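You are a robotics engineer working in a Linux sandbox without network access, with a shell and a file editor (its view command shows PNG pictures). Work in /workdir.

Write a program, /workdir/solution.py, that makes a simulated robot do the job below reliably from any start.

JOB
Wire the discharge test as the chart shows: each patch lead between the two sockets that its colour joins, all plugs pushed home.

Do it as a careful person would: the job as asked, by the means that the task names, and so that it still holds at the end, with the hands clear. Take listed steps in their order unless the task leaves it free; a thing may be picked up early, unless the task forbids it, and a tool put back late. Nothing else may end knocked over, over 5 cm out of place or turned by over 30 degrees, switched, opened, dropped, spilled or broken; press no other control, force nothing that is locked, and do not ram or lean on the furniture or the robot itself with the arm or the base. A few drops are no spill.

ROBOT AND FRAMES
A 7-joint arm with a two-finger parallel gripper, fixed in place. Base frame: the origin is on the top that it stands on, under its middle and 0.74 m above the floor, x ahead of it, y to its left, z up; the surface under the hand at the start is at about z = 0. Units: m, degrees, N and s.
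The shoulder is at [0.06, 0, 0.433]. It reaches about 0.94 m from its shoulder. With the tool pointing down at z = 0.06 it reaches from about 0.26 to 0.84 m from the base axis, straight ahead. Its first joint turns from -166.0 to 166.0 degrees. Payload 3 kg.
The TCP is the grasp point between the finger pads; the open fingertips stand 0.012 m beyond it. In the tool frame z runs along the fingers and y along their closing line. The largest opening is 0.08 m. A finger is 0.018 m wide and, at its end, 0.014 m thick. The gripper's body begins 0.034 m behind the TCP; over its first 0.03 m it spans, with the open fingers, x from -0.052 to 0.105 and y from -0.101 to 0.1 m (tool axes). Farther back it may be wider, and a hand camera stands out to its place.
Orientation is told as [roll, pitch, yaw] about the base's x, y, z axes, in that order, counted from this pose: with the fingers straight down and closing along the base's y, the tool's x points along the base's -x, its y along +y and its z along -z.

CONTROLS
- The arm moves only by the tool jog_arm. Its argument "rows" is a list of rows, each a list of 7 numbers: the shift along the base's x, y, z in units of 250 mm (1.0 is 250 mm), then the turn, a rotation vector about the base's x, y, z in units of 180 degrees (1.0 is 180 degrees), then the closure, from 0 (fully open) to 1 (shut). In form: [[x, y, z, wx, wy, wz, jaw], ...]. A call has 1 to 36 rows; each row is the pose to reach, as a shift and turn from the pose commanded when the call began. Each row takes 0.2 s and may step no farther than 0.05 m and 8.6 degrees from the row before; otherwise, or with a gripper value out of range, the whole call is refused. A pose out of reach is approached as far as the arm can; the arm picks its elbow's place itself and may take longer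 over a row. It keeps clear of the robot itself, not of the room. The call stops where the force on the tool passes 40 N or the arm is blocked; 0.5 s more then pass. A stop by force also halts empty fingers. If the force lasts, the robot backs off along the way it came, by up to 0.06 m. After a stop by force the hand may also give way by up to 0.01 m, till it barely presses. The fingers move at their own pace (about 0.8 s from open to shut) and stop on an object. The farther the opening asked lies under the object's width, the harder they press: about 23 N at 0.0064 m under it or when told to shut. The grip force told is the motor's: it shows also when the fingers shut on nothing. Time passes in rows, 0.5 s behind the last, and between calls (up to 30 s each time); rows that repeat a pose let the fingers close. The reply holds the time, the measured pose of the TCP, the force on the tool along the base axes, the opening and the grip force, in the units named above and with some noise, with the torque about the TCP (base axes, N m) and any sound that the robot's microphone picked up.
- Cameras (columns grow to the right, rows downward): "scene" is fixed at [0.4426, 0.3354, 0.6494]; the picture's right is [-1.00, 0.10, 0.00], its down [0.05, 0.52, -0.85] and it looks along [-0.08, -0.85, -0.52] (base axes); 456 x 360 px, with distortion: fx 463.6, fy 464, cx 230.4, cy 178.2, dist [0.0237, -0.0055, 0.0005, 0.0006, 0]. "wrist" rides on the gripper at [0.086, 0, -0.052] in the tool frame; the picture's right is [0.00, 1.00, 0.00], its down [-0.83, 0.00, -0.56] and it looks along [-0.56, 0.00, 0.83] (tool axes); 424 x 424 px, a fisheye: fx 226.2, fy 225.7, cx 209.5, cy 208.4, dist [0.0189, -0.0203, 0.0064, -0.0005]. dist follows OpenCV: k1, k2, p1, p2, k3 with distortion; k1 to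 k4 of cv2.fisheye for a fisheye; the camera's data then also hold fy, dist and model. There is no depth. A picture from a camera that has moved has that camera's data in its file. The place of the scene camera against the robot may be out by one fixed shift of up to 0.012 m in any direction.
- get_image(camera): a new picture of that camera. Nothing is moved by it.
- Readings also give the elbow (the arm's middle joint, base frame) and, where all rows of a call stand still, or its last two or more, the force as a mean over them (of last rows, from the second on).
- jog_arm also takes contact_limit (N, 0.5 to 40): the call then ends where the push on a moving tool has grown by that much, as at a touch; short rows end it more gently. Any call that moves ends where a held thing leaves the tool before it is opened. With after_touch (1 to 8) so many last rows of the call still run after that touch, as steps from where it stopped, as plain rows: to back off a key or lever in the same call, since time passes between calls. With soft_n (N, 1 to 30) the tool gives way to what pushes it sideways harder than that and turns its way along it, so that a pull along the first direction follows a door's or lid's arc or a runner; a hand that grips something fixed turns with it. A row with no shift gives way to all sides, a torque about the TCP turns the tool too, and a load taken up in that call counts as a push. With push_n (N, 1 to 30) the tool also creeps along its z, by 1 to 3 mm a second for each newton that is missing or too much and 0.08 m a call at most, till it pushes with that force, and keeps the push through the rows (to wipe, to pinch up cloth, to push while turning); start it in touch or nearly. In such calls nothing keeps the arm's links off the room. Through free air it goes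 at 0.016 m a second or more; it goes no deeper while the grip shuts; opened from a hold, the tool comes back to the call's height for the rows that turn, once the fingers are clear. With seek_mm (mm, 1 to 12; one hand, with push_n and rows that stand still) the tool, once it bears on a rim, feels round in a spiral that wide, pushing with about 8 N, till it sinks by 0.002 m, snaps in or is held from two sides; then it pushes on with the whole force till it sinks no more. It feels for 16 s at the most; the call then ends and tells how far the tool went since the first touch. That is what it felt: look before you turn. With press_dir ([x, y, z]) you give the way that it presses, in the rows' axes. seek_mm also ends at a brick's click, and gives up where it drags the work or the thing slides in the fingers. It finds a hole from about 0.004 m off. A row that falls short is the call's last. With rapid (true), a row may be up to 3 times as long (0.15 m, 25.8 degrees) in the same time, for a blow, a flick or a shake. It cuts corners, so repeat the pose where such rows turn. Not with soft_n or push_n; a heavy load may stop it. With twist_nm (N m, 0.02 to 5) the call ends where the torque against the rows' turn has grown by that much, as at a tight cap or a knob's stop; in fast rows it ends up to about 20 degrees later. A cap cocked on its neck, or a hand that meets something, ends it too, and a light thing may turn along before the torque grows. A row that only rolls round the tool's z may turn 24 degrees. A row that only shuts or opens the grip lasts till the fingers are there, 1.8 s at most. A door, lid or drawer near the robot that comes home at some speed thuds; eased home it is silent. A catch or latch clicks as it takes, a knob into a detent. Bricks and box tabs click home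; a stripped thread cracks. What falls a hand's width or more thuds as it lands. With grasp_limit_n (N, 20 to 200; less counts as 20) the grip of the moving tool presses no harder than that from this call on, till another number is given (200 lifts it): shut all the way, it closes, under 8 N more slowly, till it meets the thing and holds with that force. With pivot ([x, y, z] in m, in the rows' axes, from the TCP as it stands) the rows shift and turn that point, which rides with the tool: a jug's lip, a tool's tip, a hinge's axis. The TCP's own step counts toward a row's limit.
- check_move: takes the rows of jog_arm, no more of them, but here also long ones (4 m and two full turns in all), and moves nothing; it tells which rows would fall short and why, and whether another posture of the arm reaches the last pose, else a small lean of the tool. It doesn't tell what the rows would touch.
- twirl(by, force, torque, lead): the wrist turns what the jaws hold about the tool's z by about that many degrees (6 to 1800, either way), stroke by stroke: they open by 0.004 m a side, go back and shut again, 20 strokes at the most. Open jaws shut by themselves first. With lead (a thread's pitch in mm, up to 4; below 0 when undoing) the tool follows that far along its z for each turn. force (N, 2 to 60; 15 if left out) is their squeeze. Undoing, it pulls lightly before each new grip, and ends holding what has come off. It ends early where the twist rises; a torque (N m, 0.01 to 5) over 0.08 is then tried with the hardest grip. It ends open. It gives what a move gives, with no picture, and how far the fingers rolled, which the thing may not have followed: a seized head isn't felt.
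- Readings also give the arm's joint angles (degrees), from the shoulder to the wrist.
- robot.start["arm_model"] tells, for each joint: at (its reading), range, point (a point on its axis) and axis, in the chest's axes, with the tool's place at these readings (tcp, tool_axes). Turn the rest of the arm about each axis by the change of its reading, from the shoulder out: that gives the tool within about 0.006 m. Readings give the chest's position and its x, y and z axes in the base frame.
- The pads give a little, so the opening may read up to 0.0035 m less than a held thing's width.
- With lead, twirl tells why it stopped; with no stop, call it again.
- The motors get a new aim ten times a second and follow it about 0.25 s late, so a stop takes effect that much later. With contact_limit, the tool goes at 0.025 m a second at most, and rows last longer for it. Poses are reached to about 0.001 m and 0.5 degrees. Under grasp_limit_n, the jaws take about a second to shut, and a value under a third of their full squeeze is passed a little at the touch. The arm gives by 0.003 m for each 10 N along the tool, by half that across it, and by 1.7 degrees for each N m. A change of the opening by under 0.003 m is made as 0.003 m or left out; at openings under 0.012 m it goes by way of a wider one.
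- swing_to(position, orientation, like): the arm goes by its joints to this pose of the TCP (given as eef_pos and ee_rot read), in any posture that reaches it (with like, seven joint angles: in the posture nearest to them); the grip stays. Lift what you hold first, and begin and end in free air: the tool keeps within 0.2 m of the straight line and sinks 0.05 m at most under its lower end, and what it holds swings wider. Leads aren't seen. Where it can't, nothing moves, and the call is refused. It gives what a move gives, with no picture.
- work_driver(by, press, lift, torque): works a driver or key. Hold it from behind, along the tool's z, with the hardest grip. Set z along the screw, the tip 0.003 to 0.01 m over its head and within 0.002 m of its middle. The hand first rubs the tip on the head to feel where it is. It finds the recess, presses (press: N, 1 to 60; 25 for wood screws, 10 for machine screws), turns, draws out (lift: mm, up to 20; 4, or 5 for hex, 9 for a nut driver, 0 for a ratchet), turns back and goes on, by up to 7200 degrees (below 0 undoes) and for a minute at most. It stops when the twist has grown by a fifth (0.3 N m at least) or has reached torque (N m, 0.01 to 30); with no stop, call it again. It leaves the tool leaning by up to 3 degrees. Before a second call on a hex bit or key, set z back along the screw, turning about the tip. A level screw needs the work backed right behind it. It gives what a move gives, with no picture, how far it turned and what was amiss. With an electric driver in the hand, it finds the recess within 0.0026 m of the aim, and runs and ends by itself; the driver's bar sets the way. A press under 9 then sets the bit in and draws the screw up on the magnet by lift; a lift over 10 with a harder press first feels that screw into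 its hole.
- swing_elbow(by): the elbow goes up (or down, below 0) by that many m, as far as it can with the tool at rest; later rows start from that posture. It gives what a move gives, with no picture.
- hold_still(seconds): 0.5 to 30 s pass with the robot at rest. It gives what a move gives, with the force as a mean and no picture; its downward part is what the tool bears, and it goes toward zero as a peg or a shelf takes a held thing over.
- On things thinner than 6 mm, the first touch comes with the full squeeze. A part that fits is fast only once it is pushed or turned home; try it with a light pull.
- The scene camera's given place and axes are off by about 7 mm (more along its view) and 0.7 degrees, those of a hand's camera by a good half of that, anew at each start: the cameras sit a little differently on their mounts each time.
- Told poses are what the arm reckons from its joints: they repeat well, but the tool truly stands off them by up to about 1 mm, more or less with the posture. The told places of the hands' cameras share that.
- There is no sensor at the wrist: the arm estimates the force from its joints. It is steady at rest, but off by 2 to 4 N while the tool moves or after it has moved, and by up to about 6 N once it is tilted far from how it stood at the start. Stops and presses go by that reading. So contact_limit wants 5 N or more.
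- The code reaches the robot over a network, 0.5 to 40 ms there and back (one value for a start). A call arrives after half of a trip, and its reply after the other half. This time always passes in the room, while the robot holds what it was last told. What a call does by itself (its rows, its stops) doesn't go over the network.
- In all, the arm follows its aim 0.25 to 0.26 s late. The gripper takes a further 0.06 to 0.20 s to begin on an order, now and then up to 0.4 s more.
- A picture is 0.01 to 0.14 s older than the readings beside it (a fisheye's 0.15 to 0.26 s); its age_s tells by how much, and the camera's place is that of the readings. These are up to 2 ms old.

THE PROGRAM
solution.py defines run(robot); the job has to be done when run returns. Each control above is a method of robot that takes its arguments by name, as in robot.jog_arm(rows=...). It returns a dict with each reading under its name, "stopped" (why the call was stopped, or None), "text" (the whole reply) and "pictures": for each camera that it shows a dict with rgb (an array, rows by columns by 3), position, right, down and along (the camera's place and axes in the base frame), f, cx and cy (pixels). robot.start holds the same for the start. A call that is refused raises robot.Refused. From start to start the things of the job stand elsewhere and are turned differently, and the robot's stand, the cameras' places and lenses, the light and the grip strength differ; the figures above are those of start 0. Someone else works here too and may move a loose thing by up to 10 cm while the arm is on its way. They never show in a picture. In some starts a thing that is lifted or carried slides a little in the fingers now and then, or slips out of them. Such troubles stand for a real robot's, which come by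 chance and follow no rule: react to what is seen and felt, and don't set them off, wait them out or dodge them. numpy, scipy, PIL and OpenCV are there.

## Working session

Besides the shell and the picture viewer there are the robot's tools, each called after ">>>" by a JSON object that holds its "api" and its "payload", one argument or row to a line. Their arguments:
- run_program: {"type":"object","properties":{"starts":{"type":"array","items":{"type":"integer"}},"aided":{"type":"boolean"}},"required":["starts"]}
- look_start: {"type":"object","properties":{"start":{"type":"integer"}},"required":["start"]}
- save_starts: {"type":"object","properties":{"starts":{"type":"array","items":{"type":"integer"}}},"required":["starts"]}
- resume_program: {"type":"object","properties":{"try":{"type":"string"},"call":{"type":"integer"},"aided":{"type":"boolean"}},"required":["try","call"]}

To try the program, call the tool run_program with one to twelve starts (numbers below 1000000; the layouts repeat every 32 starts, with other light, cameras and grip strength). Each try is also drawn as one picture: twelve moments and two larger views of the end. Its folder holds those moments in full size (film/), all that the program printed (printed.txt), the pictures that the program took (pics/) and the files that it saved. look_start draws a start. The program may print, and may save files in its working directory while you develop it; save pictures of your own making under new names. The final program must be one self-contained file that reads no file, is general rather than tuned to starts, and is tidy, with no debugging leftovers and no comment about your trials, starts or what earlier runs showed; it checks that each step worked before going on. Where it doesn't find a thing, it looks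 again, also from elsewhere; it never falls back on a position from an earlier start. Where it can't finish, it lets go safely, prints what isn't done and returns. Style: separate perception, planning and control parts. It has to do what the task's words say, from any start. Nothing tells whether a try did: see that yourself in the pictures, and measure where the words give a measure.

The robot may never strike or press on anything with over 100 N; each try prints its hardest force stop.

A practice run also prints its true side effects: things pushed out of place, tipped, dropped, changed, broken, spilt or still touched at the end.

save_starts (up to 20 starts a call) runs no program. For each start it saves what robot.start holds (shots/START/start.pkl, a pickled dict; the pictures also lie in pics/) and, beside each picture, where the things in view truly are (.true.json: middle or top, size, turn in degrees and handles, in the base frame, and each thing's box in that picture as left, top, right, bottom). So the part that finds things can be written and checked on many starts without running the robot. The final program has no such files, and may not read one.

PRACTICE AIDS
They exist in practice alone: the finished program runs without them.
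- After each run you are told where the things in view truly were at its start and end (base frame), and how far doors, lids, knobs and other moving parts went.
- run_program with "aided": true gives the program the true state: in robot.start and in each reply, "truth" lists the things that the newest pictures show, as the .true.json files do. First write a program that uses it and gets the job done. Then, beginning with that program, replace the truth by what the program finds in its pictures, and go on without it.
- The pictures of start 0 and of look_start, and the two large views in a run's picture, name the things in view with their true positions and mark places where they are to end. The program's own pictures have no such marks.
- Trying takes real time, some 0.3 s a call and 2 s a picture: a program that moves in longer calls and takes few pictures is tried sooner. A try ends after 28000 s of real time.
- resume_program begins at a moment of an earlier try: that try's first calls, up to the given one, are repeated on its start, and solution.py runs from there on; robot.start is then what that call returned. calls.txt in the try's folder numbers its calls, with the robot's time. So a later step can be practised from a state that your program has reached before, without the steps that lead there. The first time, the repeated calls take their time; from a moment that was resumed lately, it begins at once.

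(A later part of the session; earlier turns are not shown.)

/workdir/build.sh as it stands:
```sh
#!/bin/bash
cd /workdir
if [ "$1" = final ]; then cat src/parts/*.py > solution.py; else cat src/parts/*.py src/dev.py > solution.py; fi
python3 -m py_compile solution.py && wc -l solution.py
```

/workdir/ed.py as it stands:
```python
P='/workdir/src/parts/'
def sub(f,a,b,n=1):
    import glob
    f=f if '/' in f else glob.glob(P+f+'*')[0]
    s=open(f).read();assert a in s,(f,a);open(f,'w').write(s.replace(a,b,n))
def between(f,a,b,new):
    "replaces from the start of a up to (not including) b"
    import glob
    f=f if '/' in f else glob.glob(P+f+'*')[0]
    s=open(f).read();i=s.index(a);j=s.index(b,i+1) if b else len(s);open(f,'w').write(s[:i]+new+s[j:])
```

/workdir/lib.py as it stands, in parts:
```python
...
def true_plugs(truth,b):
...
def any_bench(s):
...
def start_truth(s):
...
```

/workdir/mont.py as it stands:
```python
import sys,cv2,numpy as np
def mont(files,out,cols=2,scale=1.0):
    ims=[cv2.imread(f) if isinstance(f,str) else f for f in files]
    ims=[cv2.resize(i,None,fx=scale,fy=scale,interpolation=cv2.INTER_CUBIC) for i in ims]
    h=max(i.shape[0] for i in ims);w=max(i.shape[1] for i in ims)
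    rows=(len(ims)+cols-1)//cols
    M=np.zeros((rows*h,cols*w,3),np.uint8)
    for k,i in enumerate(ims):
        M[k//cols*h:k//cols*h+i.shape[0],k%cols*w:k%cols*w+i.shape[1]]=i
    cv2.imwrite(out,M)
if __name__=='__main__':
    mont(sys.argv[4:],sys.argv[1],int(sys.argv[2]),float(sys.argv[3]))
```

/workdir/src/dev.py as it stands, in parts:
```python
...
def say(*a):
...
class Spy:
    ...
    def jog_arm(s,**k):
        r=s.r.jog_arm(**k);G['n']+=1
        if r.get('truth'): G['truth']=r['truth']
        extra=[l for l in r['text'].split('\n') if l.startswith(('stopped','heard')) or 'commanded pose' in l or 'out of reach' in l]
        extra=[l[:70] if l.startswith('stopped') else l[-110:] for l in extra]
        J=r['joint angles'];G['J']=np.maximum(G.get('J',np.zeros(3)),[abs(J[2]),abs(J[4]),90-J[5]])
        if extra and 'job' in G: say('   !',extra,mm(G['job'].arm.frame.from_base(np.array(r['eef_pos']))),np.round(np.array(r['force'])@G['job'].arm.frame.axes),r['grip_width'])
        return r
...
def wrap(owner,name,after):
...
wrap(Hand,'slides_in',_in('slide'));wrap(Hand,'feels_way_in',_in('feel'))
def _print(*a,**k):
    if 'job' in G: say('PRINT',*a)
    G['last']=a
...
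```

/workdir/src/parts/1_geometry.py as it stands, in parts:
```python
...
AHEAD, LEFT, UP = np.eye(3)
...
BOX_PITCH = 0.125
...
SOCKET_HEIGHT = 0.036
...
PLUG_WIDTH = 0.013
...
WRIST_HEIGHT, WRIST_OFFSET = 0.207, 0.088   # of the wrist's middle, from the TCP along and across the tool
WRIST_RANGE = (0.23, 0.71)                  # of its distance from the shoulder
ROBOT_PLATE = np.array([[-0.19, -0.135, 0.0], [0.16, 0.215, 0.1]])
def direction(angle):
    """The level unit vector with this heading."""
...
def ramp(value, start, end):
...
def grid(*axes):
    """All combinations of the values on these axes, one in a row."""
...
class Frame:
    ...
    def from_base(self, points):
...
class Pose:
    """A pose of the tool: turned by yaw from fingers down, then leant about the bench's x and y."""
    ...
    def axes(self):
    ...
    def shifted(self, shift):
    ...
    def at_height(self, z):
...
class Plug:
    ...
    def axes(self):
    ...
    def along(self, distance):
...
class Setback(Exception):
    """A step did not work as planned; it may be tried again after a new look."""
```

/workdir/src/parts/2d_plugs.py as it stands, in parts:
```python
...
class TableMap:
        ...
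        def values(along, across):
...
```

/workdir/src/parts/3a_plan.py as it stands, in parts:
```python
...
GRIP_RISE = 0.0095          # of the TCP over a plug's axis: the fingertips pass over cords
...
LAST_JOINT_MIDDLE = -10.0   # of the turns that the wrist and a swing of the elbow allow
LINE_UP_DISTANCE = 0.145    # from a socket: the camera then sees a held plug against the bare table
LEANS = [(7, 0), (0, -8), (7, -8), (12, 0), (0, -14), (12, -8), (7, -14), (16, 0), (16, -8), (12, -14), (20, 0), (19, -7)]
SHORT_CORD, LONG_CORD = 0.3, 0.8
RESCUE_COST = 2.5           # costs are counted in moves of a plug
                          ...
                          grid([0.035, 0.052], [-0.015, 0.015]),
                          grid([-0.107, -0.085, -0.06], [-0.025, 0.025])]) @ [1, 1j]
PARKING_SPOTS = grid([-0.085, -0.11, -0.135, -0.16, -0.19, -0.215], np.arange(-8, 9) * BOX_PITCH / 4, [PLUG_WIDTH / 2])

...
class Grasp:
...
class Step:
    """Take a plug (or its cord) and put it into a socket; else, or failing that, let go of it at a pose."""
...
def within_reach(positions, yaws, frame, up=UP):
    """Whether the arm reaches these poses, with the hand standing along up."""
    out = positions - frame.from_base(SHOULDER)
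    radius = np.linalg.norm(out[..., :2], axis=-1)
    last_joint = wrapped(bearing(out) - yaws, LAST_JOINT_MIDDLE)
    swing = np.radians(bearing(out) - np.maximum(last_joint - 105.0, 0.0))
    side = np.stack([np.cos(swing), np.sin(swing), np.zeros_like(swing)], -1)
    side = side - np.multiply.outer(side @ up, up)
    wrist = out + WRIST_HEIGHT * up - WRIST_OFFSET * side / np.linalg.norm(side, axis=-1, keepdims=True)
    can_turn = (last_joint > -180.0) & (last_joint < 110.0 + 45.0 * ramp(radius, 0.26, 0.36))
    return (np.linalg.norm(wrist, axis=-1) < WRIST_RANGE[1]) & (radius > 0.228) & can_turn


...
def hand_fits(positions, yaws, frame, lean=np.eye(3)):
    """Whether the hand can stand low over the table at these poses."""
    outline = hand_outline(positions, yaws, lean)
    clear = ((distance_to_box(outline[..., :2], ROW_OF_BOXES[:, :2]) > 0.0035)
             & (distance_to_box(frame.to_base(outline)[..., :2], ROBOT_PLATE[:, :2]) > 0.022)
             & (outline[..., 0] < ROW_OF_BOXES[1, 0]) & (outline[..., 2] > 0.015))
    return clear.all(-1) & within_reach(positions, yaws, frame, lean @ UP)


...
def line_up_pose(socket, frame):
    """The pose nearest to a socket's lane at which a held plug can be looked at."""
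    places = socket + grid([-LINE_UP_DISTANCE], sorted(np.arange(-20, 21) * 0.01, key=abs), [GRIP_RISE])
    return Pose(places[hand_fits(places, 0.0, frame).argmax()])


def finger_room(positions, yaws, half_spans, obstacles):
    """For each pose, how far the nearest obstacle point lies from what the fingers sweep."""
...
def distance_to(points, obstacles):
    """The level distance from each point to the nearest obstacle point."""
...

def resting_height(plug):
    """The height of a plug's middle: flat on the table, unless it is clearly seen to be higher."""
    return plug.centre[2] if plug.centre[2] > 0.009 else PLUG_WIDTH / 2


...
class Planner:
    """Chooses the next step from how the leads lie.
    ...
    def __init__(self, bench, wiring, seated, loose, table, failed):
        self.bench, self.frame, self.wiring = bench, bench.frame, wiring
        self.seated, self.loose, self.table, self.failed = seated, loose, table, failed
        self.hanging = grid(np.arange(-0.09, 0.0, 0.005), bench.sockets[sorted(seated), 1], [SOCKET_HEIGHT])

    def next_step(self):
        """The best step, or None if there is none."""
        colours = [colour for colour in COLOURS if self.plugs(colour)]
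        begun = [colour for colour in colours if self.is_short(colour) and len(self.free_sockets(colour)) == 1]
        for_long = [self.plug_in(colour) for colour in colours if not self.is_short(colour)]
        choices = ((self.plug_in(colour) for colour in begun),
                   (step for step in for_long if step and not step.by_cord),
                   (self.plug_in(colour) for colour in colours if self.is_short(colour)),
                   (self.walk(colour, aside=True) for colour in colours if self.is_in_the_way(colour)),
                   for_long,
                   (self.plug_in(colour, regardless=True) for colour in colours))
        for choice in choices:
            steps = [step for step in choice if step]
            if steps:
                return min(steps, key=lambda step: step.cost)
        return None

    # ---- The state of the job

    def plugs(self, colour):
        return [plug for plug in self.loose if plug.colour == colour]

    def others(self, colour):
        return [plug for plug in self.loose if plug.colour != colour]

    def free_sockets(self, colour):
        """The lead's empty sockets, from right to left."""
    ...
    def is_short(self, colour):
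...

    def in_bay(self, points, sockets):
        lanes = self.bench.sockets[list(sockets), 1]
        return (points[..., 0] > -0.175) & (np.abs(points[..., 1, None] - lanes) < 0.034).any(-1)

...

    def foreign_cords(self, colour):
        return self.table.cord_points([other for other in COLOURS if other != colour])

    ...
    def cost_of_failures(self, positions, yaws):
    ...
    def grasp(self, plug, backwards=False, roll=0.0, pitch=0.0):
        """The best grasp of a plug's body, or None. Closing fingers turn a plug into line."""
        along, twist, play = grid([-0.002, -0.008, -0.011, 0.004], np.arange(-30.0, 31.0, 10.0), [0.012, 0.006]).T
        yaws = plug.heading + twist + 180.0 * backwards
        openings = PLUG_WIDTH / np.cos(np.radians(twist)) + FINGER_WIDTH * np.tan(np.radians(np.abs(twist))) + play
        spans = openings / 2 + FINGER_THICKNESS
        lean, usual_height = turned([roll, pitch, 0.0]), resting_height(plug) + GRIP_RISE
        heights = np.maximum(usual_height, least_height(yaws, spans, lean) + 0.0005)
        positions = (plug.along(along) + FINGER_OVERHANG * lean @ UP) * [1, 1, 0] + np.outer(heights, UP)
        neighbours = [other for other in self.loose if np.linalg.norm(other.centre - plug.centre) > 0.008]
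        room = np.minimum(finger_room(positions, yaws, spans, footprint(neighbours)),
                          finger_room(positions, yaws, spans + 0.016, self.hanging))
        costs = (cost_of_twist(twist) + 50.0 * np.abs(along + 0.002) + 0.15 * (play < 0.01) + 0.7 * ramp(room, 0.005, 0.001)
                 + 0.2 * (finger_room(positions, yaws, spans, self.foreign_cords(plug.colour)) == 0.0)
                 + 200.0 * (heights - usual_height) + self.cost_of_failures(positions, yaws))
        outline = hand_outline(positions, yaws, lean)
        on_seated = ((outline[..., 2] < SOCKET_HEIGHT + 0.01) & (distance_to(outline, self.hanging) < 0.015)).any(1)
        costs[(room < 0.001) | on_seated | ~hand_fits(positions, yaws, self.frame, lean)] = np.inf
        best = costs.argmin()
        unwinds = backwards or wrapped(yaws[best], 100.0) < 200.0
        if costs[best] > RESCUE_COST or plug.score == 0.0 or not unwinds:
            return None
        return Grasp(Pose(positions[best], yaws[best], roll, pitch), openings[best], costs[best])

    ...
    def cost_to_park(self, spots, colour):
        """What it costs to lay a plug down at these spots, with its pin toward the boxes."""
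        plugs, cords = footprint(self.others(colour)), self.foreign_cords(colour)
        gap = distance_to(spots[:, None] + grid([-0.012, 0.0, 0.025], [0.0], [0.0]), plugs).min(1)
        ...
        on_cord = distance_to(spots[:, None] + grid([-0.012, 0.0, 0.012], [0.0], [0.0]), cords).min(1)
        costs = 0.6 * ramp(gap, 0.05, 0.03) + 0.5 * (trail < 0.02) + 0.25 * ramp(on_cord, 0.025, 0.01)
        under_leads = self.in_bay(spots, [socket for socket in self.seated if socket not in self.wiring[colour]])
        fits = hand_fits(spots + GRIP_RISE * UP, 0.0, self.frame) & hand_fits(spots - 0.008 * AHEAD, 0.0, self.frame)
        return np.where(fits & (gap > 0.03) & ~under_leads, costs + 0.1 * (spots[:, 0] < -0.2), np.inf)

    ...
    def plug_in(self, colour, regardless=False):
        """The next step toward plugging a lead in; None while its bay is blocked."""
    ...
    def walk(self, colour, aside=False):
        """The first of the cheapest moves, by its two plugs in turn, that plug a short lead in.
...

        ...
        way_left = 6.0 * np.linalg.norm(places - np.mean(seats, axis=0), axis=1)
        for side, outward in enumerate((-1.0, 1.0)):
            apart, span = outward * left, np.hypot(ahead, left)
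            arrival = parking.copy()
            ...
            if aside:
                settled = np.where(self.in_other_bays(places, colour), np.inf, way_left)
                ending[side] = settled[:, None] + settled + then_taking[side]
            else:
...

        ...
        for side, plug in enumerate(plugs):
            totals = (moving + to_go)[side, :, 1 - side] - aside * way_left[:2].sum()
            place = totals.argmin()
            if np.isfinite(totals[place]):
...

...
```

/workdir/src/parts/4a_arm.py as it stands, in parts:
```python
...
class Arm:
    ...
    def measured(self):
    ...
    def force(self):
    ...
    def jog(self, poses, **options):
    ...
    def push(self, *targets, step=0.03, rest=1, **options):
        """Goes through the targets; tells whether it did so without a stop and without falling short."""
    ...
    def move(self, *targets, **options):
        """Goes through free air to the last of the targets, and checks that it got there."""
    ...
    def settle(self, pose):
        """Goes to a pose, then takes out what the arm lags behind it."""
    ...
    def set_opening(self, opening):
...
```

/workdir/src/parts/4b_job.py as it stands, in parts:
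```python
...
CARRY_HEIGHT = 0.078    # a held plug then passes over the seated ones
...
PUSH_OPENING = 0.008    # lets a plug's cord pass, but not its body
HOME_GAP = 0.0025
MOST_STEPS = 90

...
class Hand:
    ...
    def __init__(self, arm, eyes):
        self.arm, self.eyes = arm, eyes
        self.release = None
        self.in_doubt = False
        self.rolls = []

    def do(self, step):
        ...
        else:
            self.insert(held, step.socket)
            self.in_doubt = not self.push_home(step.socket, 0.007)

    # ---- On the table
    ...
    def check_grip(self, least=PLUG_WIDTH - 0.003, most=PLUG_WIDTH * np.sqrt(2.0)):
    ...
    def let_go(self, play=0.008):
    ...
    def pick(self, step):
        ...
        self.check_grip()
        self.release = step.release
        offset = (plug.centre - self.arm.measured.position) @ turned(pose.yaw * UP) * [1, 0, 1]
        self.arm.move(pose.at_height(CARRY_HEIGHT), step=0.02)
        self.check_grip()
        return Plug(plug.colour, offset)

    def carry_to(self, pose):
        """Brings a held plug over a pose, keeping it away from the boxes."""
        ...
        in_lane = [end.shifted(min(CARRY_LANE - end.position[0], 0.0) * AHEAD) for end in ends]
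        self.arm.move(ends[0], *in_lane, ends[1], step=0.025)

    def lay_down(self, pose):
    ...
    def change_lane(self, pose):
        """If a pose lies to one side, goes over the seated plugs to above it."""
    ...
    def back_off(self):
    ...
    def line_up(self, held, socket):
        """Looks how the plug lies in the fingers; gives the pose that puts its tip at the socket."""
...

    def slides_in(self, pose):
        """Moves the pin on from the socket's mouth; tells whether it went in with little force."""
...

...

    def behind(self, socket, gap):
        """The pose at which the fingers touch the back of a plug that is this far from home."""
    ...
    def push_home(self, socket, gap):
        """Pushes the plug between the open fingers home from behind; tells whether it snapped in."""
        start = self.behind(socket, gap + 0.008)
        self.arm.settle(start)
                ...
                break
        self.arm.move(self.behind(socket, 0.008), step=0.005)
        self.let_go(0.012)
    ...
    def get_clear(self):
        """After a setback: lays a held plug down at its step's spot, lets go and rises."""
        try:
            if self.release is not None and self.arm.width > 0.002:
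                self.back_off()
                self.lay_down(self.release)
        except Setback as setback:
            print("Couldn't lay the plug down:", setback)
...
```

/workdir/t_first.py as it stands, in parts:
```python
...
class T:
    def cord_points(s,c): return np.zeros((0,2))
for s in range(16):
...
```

```bash
cd /workdir && cat > /tmp/e2.py <<'EOF'
exec(open('/workdir/ed.py').read())
sub('1_','WRIST_RANGE = (0.23, 0.71) ','WRIST_RANGE = (0.23, 0.717)')
sub('3a','grid([-0.107, -0.085, -0.06], [-0.025, 0.025])])','grid([-0.107, -0.085, -0.06], [-0.038, 0.0, 0.038])])')
sub('3a','ROBOT_PLATE[:, :2]) > 0.022)','ROBOT_PLATE[:, :2]) > 0.012)')
sub('3a','(radius > 0.228)','(radius > 0.235)')
sub('3a','''LINE_UP_DISTANCE = 0.145    # from a socket: the camera then sees a held plug against the bare table
''','''LINE_UP = np.array([-0.11, 0.0, 0.019])     # of the TCP from a socket: a held plug then shows against the table
LOOP_DEPTH = 0.16           # how far a short lead stands out from its sockets
BAY_DEPTH = 0.205
''')
sub('3a','''    places = socket + grid([-LINE_UP_DISTANCE], sorted(np.arange(-20, 21) * 0.01, key=abs), [GRIP_RISE])
''','''    places = socket + LINE_UP + np.outer(sorted(np.arange(-20, 21) * 0.01, key=abs), LEFT)
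''')
sub('3a','''PARKING_SPOTS = grid([-0.085, -0.11, -0.135, -0.16, -0.19, -0.215], np.arange(-8, 9) * BOX_PITCH / 4, [PLUG_WIDTH / 2])''',
'''PARKING_SPOTS = grid([-0.08, -0.105, -0.13, -0.16, -0.19, -0.215, -0.24, -0.265], np.arange(-8, 9) * BOX_PITCH / 4,
                     [PLUG_WIDTH / 2])''')
sub('3a','''def resting_height(plug):''','''def hanging_points(lanes):
    """Points under a lead where it stands over the table, given the y of its seated plugs."""
    points = grid(np.arange(-0.1, 0.0, 0.005), lanes, [SOCKET_HEIGHT])
    if len(lanes) < 2 or np.ptp(lanes) > SHORT_CORD / 2:
        return points
    loop = grid(np.arange(-LOOP_DEPTH, 0.0, 0.005), np.linspace(*lanes, 7), [SOCKET_HEIGHT])
    return loop[loop[:, 0] >= 20.0 * (loop[:, 1] - np.mean(lanes)) ** 2 - LOOP_DEPTH]


def resting_height(plug):''')
sub('3a','''        self.hanging = grid(np.arange(-0.09, 0.0, 0.005), bench.sockets[sorted(seated), 1], [SOCKET_HEIGHT])
''','''        self.hanging = np.vstack([hanging_points(bench.sockets[sorted(seated & set(pair)), 1]) for pair in wiring.values()])
''')
between('3a','    def next_step(self):','    # ---- The state of the job','''    def next_step(self):
        """The best step, or None if there is none."""
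        for choice in self.choices():
            steps = [step for step in choice if step]
            if steps:
                return min(steps, key=lambda step: step.cost)
        return None

    def choices(self):
        """Groups of steps, the most urgent first. The long lead's cord is dragged last, as it sweeps the table."""
        short = [colour for colour in COLOURS if self.plugs(colour) and self.is_short(colour)]
        yield [self.plug_in(colour) for colour in short if len(self.free_sockets(colour)) == 1]
        for_long = [self.plug_in(colour) for colour in COLOURS if self.plugs(colour) and not self.is_short(colour)]
        yield [step for step in for_long if step and not step.by_cord]
        yield [self.plug_in(colour) for colour in short]
        for colour in sorted(filter(self.is_in_the_way, short), key=self.way_to_go, reverse=True):
            yield [self.walk(colour, aside=True)]
        yield for_long
        yield [self.plug_in(colour, regardless=True) for colour in COLOURS if self.plugs(colour)]

''')
between('3a','    def in_bay(self','    def foreign_cords(','''    def way_to_go(self, colour):
        return abs(np.mean([plug.centre[1] for plug in self.plugs(colour)]) - self.bench.sockets[self.wiring[colour], 1].mean())

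    def in_bay(self, points, sockets, depth=BAY_DEPTH):
        lanes = self.bench.sockets[list(sockets), 1]
        return (points[..., 0] > -depth) & (np.abs(points[..., 1, None] - lanes) < 0.034).any(-1)

    def in_other_bays(self, points, colour, depth=BAY_DEPTH):
        sockets = [socket for other in COLOURS if other != colour for socket in self.free_sockets(other)]
        return self.in_bay(points, sockets, depth)

    def is_blocked(self, colour, sockets):
        depth = BAY_DEPTH if len(self.free_sockets(colour)) == 2 and self.is_short(colour) else LOOP_DEPTH
        return any(self.in_bay(plug.centre, sockets, depth) for plug in self.others(colour))

    def is_in_the_way(self, colour):
        return len(self.plugs(colour)) == 2 and any(self.in_other_bays(plug.centre, colour) for plug in self.plugs(colour))

    def is_covered(self, plug):
        """Whether another coloured cord lies across a plug."""
        spine = plug.along(np.linspace(-0.014, 0.014, 15))
        return any(self.table.value(self.table.colours[colour], spine).max() > 0.6
                   for colour in COLOURS if colour not in (plug.colour, "black"))

''')
sub('3a','''                 + 200.0 * (heights - usual_height) + self.cost_of_failures(positions, yaws))''',
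'''                 + 200.0 * (heights - usual_height) + 1.2 * self.is_covered(plug) + self.cost_of_failures(positions, yaws))''')
sub('3a','''        under_leads = self.in_bay(spots, [socket for socket in self.seated if socket not in self.wiring[colour]])
''','''        under_leads = finger_room(spots, np.zeros(len(spots)), 0.03, self.hanging) < 0.025
''')
sub('3a','costs + 0.1 * (spots[:, 0] < -0.2), np.inf)','costs + 0.15 * ramp(spots[:, 0], -0.2, -0.27), np.inf)')
sub('3a','''                settled = np.where(self.in_other_bays(places, colour), np.inf, way_left)
''','''                settled = np.where(self.in_other_bays(places, colour, BAY_DEPTH + 0.02), np.inf, way_left + in_sweep)
''')
sub('3a','''        for side, outward in enumerate((-1.0, 1.0)):
''','''        springy = self.table.cord_points([other for other in COLOURS if other != colour and self.is_short(other)])
        in_sweep = 0.6 * ramp(distance_to(places, springy), 0.045, 0.02)
        for side, outward in enumerate((-1.0, 1.0)):
''')
sub('3a','''            totals = (moving + to_go)[side, :, 1 - side] - aside * way_left[:2].sum()
''','''            shifts, other_grasp = np.linalg.norm(places - plug.centre, axis=1), self.grasp(plugs[1 - side])
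            trouble = (other_grasp.cost if other_grasp else RESCUE_COST) * ramp(shifts, 0.15, 0.05)
            totals = (moving + to_go)[side, :, 1 - side] + trouble - aside * way_left[:2].sum()
            totals[shifts < 0.025] = np.inf
''')

# ---- hand
sub('4b','''HOME_GAP = 0.0025
''','''HOME_GAP = 0.0015
SNAG_FORCE = 14.0
''')
sub('4b','''        self.release = None
        self.in_doubt = False
        self.rolls = []
''','''        self.taken_at = self.release = None
        self.in_doubt = False
        self.free_force = 0.0
        self.rolls = []
''')
sub('4b','''            self.insert(held, step.socket)
            self.in_doubt = not self.push_home(step.socket, 0.007)
''','''            self.in_doubt = not (self.insert(held, step.socket) or self.push_home(step.socket, 0.007))
''')
sub('4b','''        self.release = step.release
        offset''','''        self.taken_at, self.release = pose, step.release
        offset''')
sub('4b','''        self.arm.move(pose.at_height(CARRY_HEIGHT), step=0.02)
        self.check_grip()''','''        self.arm.move(pose.at_height(CARRY_HEIGHT), step=0.02, contact_limit=SNAG_FORCE)
        self.check_grip()''')
sub('4b','self.arm.move(ends[0], *in_lane, ends[1], step=0.025)','self.arm.move(ends[0], *in_lane, ends[1], step=0.025, contact_limit=SNAG_FORCE)')
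between('4b','    def slides_in(','    def behind(','''    def get_set(self, pose):
        self.arm.settle(pose)
        self.free_force = self.arm.force[0]

    @property
    def pushing_force(self):
        return self.free_force - self.arm.force[0]

    def slides_in(self, pose):
        """Moves the pin on from the socket's mouth; tells whether it went farther than a miss lets it."""
        self.get_set(pose.shifted(-0.005 * AHEAD))
        start = self.arm.pose
        for way, most in ((0.01, 9.0), (0.014, 12.0), (0.02, 15.0)):
            if not self.arm.push(start.shifted(way * AHEAD), step=0.002, rest=2) or self.pushing_force > most:
                break
        return self.arm.measured.position[0] - pose.position[0] > 0.0095

    def feels_way_in(self, pose):
        """Lets the pin feel round for the hole; tells whether it sank in."""
        self.get_set(pose.shifted(-0.008 * AHEAD))
        ahead = self.arm.frame.axes[:, 0]
        self.arm.jog([self.arm.pose] * 2, push_n=10.0, seek_mm=6.0, press_dir=ahead.tolist())
        return np.dot(self.arm.reply.get("the tool went since the first touch", np.zeros(3)), ahead) > 0.005

    def press(self, farthest, most):
        """Pushes on in small steps till the plug is home, then eases off; tells whether it snapped in."""
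        start, snapped = self.arm.pose, "snap" in self.arm.reply["text"]
        for way in np.arange(0.002, farthest - start.position[0], 0.002):
            went = self.arm.push(start.shifted(way * AHEAD), step=0.003)
            snapped |= "snap" in self.arm.reply["text"]
            if not went or self.pushing_force > (16.0 if snapped else most):
                break
        self.arm.push(self.arm.pose.shifted((self.arm.measured.position[0] - self.arm.pose.position[0]) * AHEAD))
        return snapped

    def insert(self, held, socket):
        """Puts a held plug into a socket and lets go of it; tells whether it snapped in."""
        look_out = line_up_pose(self.eyes.bench.sockets[socket], self.arm.frame)
        self.carry_to(look_out)
        for attempt in (self.slides_in, self.feels_way_in, self.feels_way_in):
            pose = self.line_up(held, socket)
            self.change_lane(pose.shifted(-0.012 * AHEAD))
            self.arm.move(pose.shifted(-0.012 * AHEAD), step=0.02, rest=0)
            self.in_doubt = True
            if attempt(pose):
                self.check_grip()
                snapped = self.press(-0.011, 20.0)
                self.let_go(0.01)
                return snapped
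            self.back_off()
            self.change_lane(look_out)
        raise Setback("the plug didn't go in")

''')
between('4b','        start = self.behind(socket, gap + 0.008)','        self.arm.move(self.behind(socket, 0.008)','''        self.get_set(self.behind(socket, gap + 0.008))
        self.arm.set_opening(PUSH_OPENING)
        snapped = self.press(self.behind(socket, -0.012).position[0], 32.0)
''')
sub('4b','''        """After a setback: lays a held plug down at its step's spot, lets go and rises."""
        try:
            if self.release is not None and self.arm.width > 0.002:
                self.back_off()
                self.lay_down(self.release)
''','''        """After a setback: lays a held plug down (after a snag, where it was taken), lets go and rises."""
        try:
            if self.release is not None and self.arm.width > 0.002:
                pose = self.taken_at if self.arm.cut_short else self.release
                self.back_off()
                self.lay_down(pose)
''')
sub('/workdir/src/dev.py','''def _print(''','''wrap(Hand,'press',lambda r,h,*a:say('  press',r,np.round(h.arm.measured.position*1000,1),np.round(h.arm.force),h.arm.width,round(h.arm.reply['grip_force']),G.pop('F',None)))
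def _print(''')
sub('/workdir/src/dev.py','''        J=r['joint angles']''','''        if 'job' in G and len(k['rows'])==2: G['F']=(G.get('F') or [])[-6:]+[(round(G['job'].arm.frame.from_base(np.array(r['eef_pos']))[0]*1000),round(G['job'].hand.free_force-(np.array(r['force'])@G['job'].arm.frame.axes)[0]))]
        J=r['joint angles']''')
EOF
python3 /tmp/e2.py && ./build.sh && sed -i 's/    def cord_points(s,c): return np.zeros((0,2))/    colours={c:0 for c in COLOURS}\n    def cord_points(s,c): return np.zeros((0,2))\n    def value(s,l,p): return np.zeros(len(p))/' t_first.py && python3 t_first.py && cat > t_sim.py <<'EOF'
exec(open('lib.py').read())
class T:
    colours={c:0 for c in COLOURS}
    def __init__(s,P): s.P=P
    def cord_points(s,cs):
        out=[np.zeros((0,2))]
        for c in cs:
            q=[p for p in s.P if p.colour==c]
            if len(q)==2 and c!='black':
                a,b=[p.along(-.02)[:2] for p in q];t=np.linspace(0,1,60)[:,None];d=[direction(p.heading)[:2]*-.18 for p in q]
                out.append((1-t)**3*a+3*t*(1-t)**2*(a+d[0])+3*t*t*(1-t)*(b+d[1])+t**3*b)
        return np.vstack(out)
    def value(s,l,p): return np.zeros(len(p))
Planner.tug=lambda s,p:Step(p,Grasp(Pose(p.centre),0,0),0,release=Pose(np.array([-.22,-.1,.016])),by_cord=True)
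for s in map(int,sys.argv[1:]) if sys.argv[1:] else range(16):
    b=any_bench(s);P=[replace(p,score=1) for p in true_plugs(start_truth(s),b)];seated=set();out=[];t=time.time()
    for k in range(30):
        st=Planner(b,W,seated,P,T(P),[]).next_step()
        if st is None: out.append('NONE');break
        P=[p for p in P if p is not st.plug];c=st.plug.colour[0].upper() if st.plug.colour!='black' else 'K'
        if st.socket is not None: seated.add(st.socket);out.append(f'{c}#{st.socket}')
        else: P.append(replace(st.plug,centre=st.release.position-GRIP_RISE*UP,heading=0));out.append(f"{c}{'~'*st.by_cord}({st.release.position[0]*100:.0f},{st.release.position[1]*100:.0f})")
        if len(seated)==8:break
    print(s,len(out),' '.join(out))
EOF
python3 t_sim.py
```

```text
1748 solution.py
0 [218, -157, -218] []
1 [218, -158, -198] ['bla[11.8, -317.3, 7.0] none']
2 [218, -158, -218] ['bla[-184.7, -320.6, 7.0]h none']
3 [217, -158, -217] ['bla[-112.1, -288.3, 7.0 none']
4 [217, -157, -207] ['bla[-53.6, 278.2, 7.0] lean 7,0 z16.0 c0.0 -> [-160.0, 218.8]']
5 [218, -158, -177] ['bla[-52.8, 277.2, 7.0]h lean 7,0 z16.0 c0.0 -> [-80.0, 250.0]']
6 [218, -158, -218] ['red[-41.2, -136.6, 7.0] lean 0,-8 z16.0 c0.4 -> [-80.0, -125.0]', 'bla[-115.0, 262.5, 7.0 lean 20,0 z20.1 c1.0 -> [-160.0, 187.5]']
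7 [218, -158, -218] []
8 [218, -158, -198] ['bla[-172.7, 266.5, 7.0] lean 20,0 z20.2 c1.0 -> [-130.0, 218.8]']
9 [218, -158, -218] ['bla[-147.7, 247.1, 7.0 lean 12,0 z17.8 c0.4 -> [-160.0, 187.5]']
10 [218, -158, -188] ['bla[-73.3, -331.4, 7.0 none']
11 [218, -158, -218] ['bla[-39.9, 311.5, 7.0] lean 16,-8 z19.6 c0.9 -> [-80.0, 250.0]']
12 [218, -157, -167] ['bla[-70.8, 307.6, 7.0 lean 16,0 z18.6 c0.7 -> [-80.0, 250.0]']
13 [218, -158, -208] ['bla[-63.8, -282.1, 7.0] none']
14 [218, -158, -207] ['bla[-176.2, -237.1, 7.0]h none']
15 [218, -128, -128] ['bla[-60.3, -196.8, 7.0] none']
0 16 K#0 K#7 R(-16,-16) R(-24,-3) R(-24,-9) B(-11,-16) B#5 B#6 Y(-11,12) Y#4 Y#3 R(-22,6) R(-22,0) R(-16,16) R#2 R#1
1 15 K#0 R(-24,-6) R(-24,-12) B(-8,-16) B#5 B#6 Y#4 Y#3 R(-24,6) R(-22,0) R(-16,16) R#2 R#1 K~(-22,-10) K#7
2 15 K#0 R(-24,0) R(-27,-12) B#6 B#5 Y(-13,-3) Y#3 Y#4 R(-24,6) R(-22,0) R(-16,16) R#2 R#1 K~(-22,-10) K#7
3 16 K#0 R(-24,-19) R(-27,-6) B#6 B#5 Y(-13,-3) Y#3 Y#4 R(-22,-12) R(-19,6) R(-22,0) R(-16,16) R#2 R#1 K~(-22,-10) K#7
4 16 K#7 R(-24,-12) R(-24,0) B#6 B#5 Y(-8,6) Y(-11,12) K(-8,25) K#0 Y#4 Y#3 R(-22,6) R(-22,0) R(-13,16) R#2 R#1
5 18 K#7 K(-8,25) K#0 R(-22,-22) R(-24,-12) B#6 B#5 Y(-13,3) Y(-11,9) Y#4 Y#3 R(-22,-6) R(-22,-12) R(-22,6) R(-22,0) R(-16,16) R#2 R#1
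6 19 K(-16,19) K#0 R(-13,-19) R(-8,-12) R(-19,-6) R(-24,-12) K#7 R(-24,0) B(-8,-16) B#5 B#6 Y(-11,-3) Y#3 Y#4 R(-24,6) R(-22,0) R(-16,16) R#2 R#1
7 19 R(-16,-9) R(-24,-16) K#7 R(-24,-3) B(-11,-6) B(-11,0) B#6 B#5 Y(-11,3) Y(-11,9) K#0 Y#4 Y#3 R(-22,-9) R(-19,6) R(-22,0) R(-16,16) R#2 R#1
8 17 K#7 K(-13,22) K#0 R(-16,-22) R(-24,-9) B(-13,-16) B#5 B#6 Y(-11,-3) Y#3 Y#4 R(-22,-16) R(-22,3) R(-22,-3) R(-19,16) R#2 R#1
9 17 K(-16,19) K#0 R(-19,-9) R(-24,-16) K#7 R(-24,-6) B#6 B#5 Y(-11,16) Y(-11,-3) Y#3 Y#4 R(-24,3) R(-22,-3) R(-19,16) R#2 R#1
10 17 K#0 R(-16,-16) R(-24,-6) R(-24,-12) B(-8,-16) B#5 B#6 Y(-11,12) Y#4 Y#3 R(-24,6) R(-22,0) R(-16,16) R#2 R#1 K~(-22,-10) K#7
11 19 K#7 R(-16,-16) R(-24,-6) R(-24,-12) B(-11,-9) B(-11,-3) B#6 B#5 Y(-11,3) Y(-11,9) K(-8,25) K#0 Y#4 Y#3 R(-24,6) R(-22,0) R(-16,16) R#2 R#1
12 17 K#7 K(-8,25) K#0 R(-16,-16) R(-24,-6) R(-24,-12) B(-8,-16) B#5 B#6 Y(-11,-3) Y#3 Y#4 R(-22,6) R(-22,0) R(-16,16) R#2 R#1
13 16 K#0 R(-24,0) R(-27,-6) B(-8,-16) B#5 B#6 Y(-11,-3) Y#3 Y#4 R(-27,9) R(-22,3) R(-16,16) R#2 R#1 K~(-22,-10) K#7
14 18 K#0 R(-16,-3) B#6 B#5 R(-19,-19) R(-22,-9) R(-24,0) Y(-13,3) Y(-11,9) Y#4 Y#3 R(-22,6) R(-22,0) R(-16,16) R#2 R#1 K~(-22,-10) K#7
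15 14 K#0 R(-24,6) Y(-13,3) R(-24,0) B#6 B#5 Y(-11,9) Y#4 Y#3 R(-16,16) R#2 R#1 K~(-22,-10) K#7
```

```bash
cd /workdir && cat > /tmp/e3.py <<'EOF'
exec(open('/workdir/ed.py').read())
between('3a','    def in_bay(self','    def is_covered(','''    def crosses_bays(self, first, second, sockets, depth, half_width=0.045):
        """Whether the line between two places passes through the bays of these sockets."""
        points = np.linspace(first, second, 7)
        in_lane = np.abs(points[..., 1, None] - self.bench.sockets[sockets, 1]) < half_width
        return ((points[..., 0] > -depth) & in_lane.any(-1)).any(0)

    def lies_in_bays(self, colour, sockets, depth=BAY_DEPTH):
        places = [plug.centre for plug in self.plugs(colour)]
        if self.is_short(colour):
            return bool(places) and self.crosses_bays(places[0], places[-1], sockets, depth)
        return any(self.crosses_bays(place, place, sockets, LOOP_DEPTH, 0.034) for place in places)

    def foreign_sockets(self, colour):
        return [socket for other in COLOURS if other != colour for socket in self.free_sockets(other)]

    def is_blocked(self, colour, sockets):
        depth = BAY_DEPTH if len(sockets) == 2 else LOOP_DEPTH
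        return any(self.lies_in_bays(other, sockets, depth) for other in COLOURS if other != colour)

    def is_in_the_way(self, colour):
        return len(self.plugs(colour)) == 2 and self.lies_in_bays(colour, self.foreign_sockets(colour))

''')
sub('3a','''                settled = np.where(self.in_other_bays(places, colour, BAY_DEPTH + 0.02), np.inf, way_left + in_sweep)
                ending[side] = settled[:, None] + settled + then_taking[side]
''','''                in_the_way = self.crosses_bays(places[:, None], places[None], self.foreign_sockets(colour), BAY_DEPTH + 0.02)
                settled = way_left + in_sweep
                ending[side] = np.where(in_the_way, np.inf, settled[:, None] + settled + then_taking[side])
''')
EOF
python3 /tmp/e3.py && ./build.sh && python3 t_sim.py | cut -c1-200
```

```text
1756 solution.py
0 16 K#0 K#7 R(-16,-16) R(-24,-3) R(-24,-9) B(-11,-16) B#5 B#6 Y(-11,12) Y#4 Y#3 R(-22,6) R(-22,0) R(-16,16) R#2 R#1
1 15 K#0 R(-24,-6) R(-24,-12) B(-8,-16) B#5 B#6 Y#4 Y#3 R(-24,6) R(-22,0) R(-16,16) R#2 R#1 K~(-22,-10) K#7
2 15 K#0 R(-24,0) R(-27,-12) B#6 B#5 Y(-13,-3) Y#3 Y#4 R(-24,6) R(-22,0) R(-16,16) R#2 R#1 K~(-22,-10) K#7
3 16 K#0 R(-24,-19) R(-27,-6) B#6 B#5 Y(-13,-3) Y#3 Y#4 R(-22,-12) R(-19,6) R(-22,0) R(-16,16) R#2 R#1 K~(-22,-10) K#7
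4 16 K#7 R(-24,-12) R(-24,0) B#6 B#5 Y(-8,6) Y(-11,12) K(-8,25) K#0 Y#4 Y#3 R(-22,6) R(-22,0) R(-13,16) R#2 R#1
5 17 R(-19,-6) R(-24,-12) K#7 R(-24,0) B#6 B#5 Y(-13,3) Y(-11,9) K(-8,25) K#0 Y#4 Y#3 R(-22,6) R(-22,0) R(-16,16) R#2 R#1
6 19 K(-16,19) K#0 R(-13,-19) R(-8,-12) R(-19,-6) R(-24,-12) K#7 R(-24,0) B(-8,-16) B#5 B#6 Y(-11,-3) Y#3 Y#4 R(-24,6) R(-22,0) R(-16,16) R#2 R#1
7 19 R(-16,-9) R(-24,-16) K#7 R(-24,-3) B(-11,-6) B(-11,0) B#6 B#5 Y(-11,3) Y(-11,9) K#0 Y#4 Y#3 R(-22,-9) R(-19,6) R(-22,0) R(-16,16) R#2 R#1
8 17 K#7 K(-13,22) K#0 R(-16,-19) R(-24,-9) R(-24,-16) B(-11,0) B#6 B#5 Y(-11,-3) Y#3 Y#4 R(-22,3) R(-22,-3) R(-19,16) R#2 R#1
9 17 K(-16,19) K#0 R(-19,-9) R(-24,-16) K#7 R(-24,-6) B#6 B#5 Y(-11,16) Y(-11,-3) Y#3 Y#4 R(-24,3) R(-22,-3) R(-19,16) R#2 R#1
10 17 K#0 R(-16,-16) R(-24,-6) R(-24,-12) B(-8,-16) B#5 B#6 Y(-11,12) Y#4 Y#3 R(-24,6) R(-22,0) R(-16,16) R#2 R#1 K~(-22,-10) K#7
11 19 K#7 R(-16,-16) R(-24,-6) R(-24,-12) B(-11,-9) B(-11,-3) B#6 B#5 Y(-11,3) Y(-11,9) K(-8,25) K#0 Y#4 Y#3 R(-24,6) R(-22,0) R(-16,16) R#2 R#1
12 17 K#7 K(-8,25) K#0 R(-16,-16) R(-24,-6) R(-24,-12) B(-8,-16) B#5 B#6 Y(-11,-3) Y#3 Y#4 R(-22,6) R(-22,0) R(-16,16) R#2 R#1
13 16 K#0 R(-24,0) R(-27,-6) B(-8,-16) B#5 B#6 Y(-11,-3) Y#3 Y#4 R(-27,9) R(-22,3) R(-16,16) R#2 R#1 K~(-22,-10) K#7
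14 17 K#0 R(-16,-3) R(-24,-9) R(-24,0) B#6 B#5 Y(-13,3) Y(-11,9) Y#4 Y#3 R(-24,6) R(-22,0) R(-16,16) R#2 R#1 K~(-22,-10) K#7
15 17 K#0 R(-24,6) Y(-16,25) Y(-24,19) R(-16,0) B#6 B#5 R(-13,16) R#2 R#1 Y(-19,6) Y(-22,12) Y(-13,-3) Y#3 Y#4 K~(-22,-10) K#7
```

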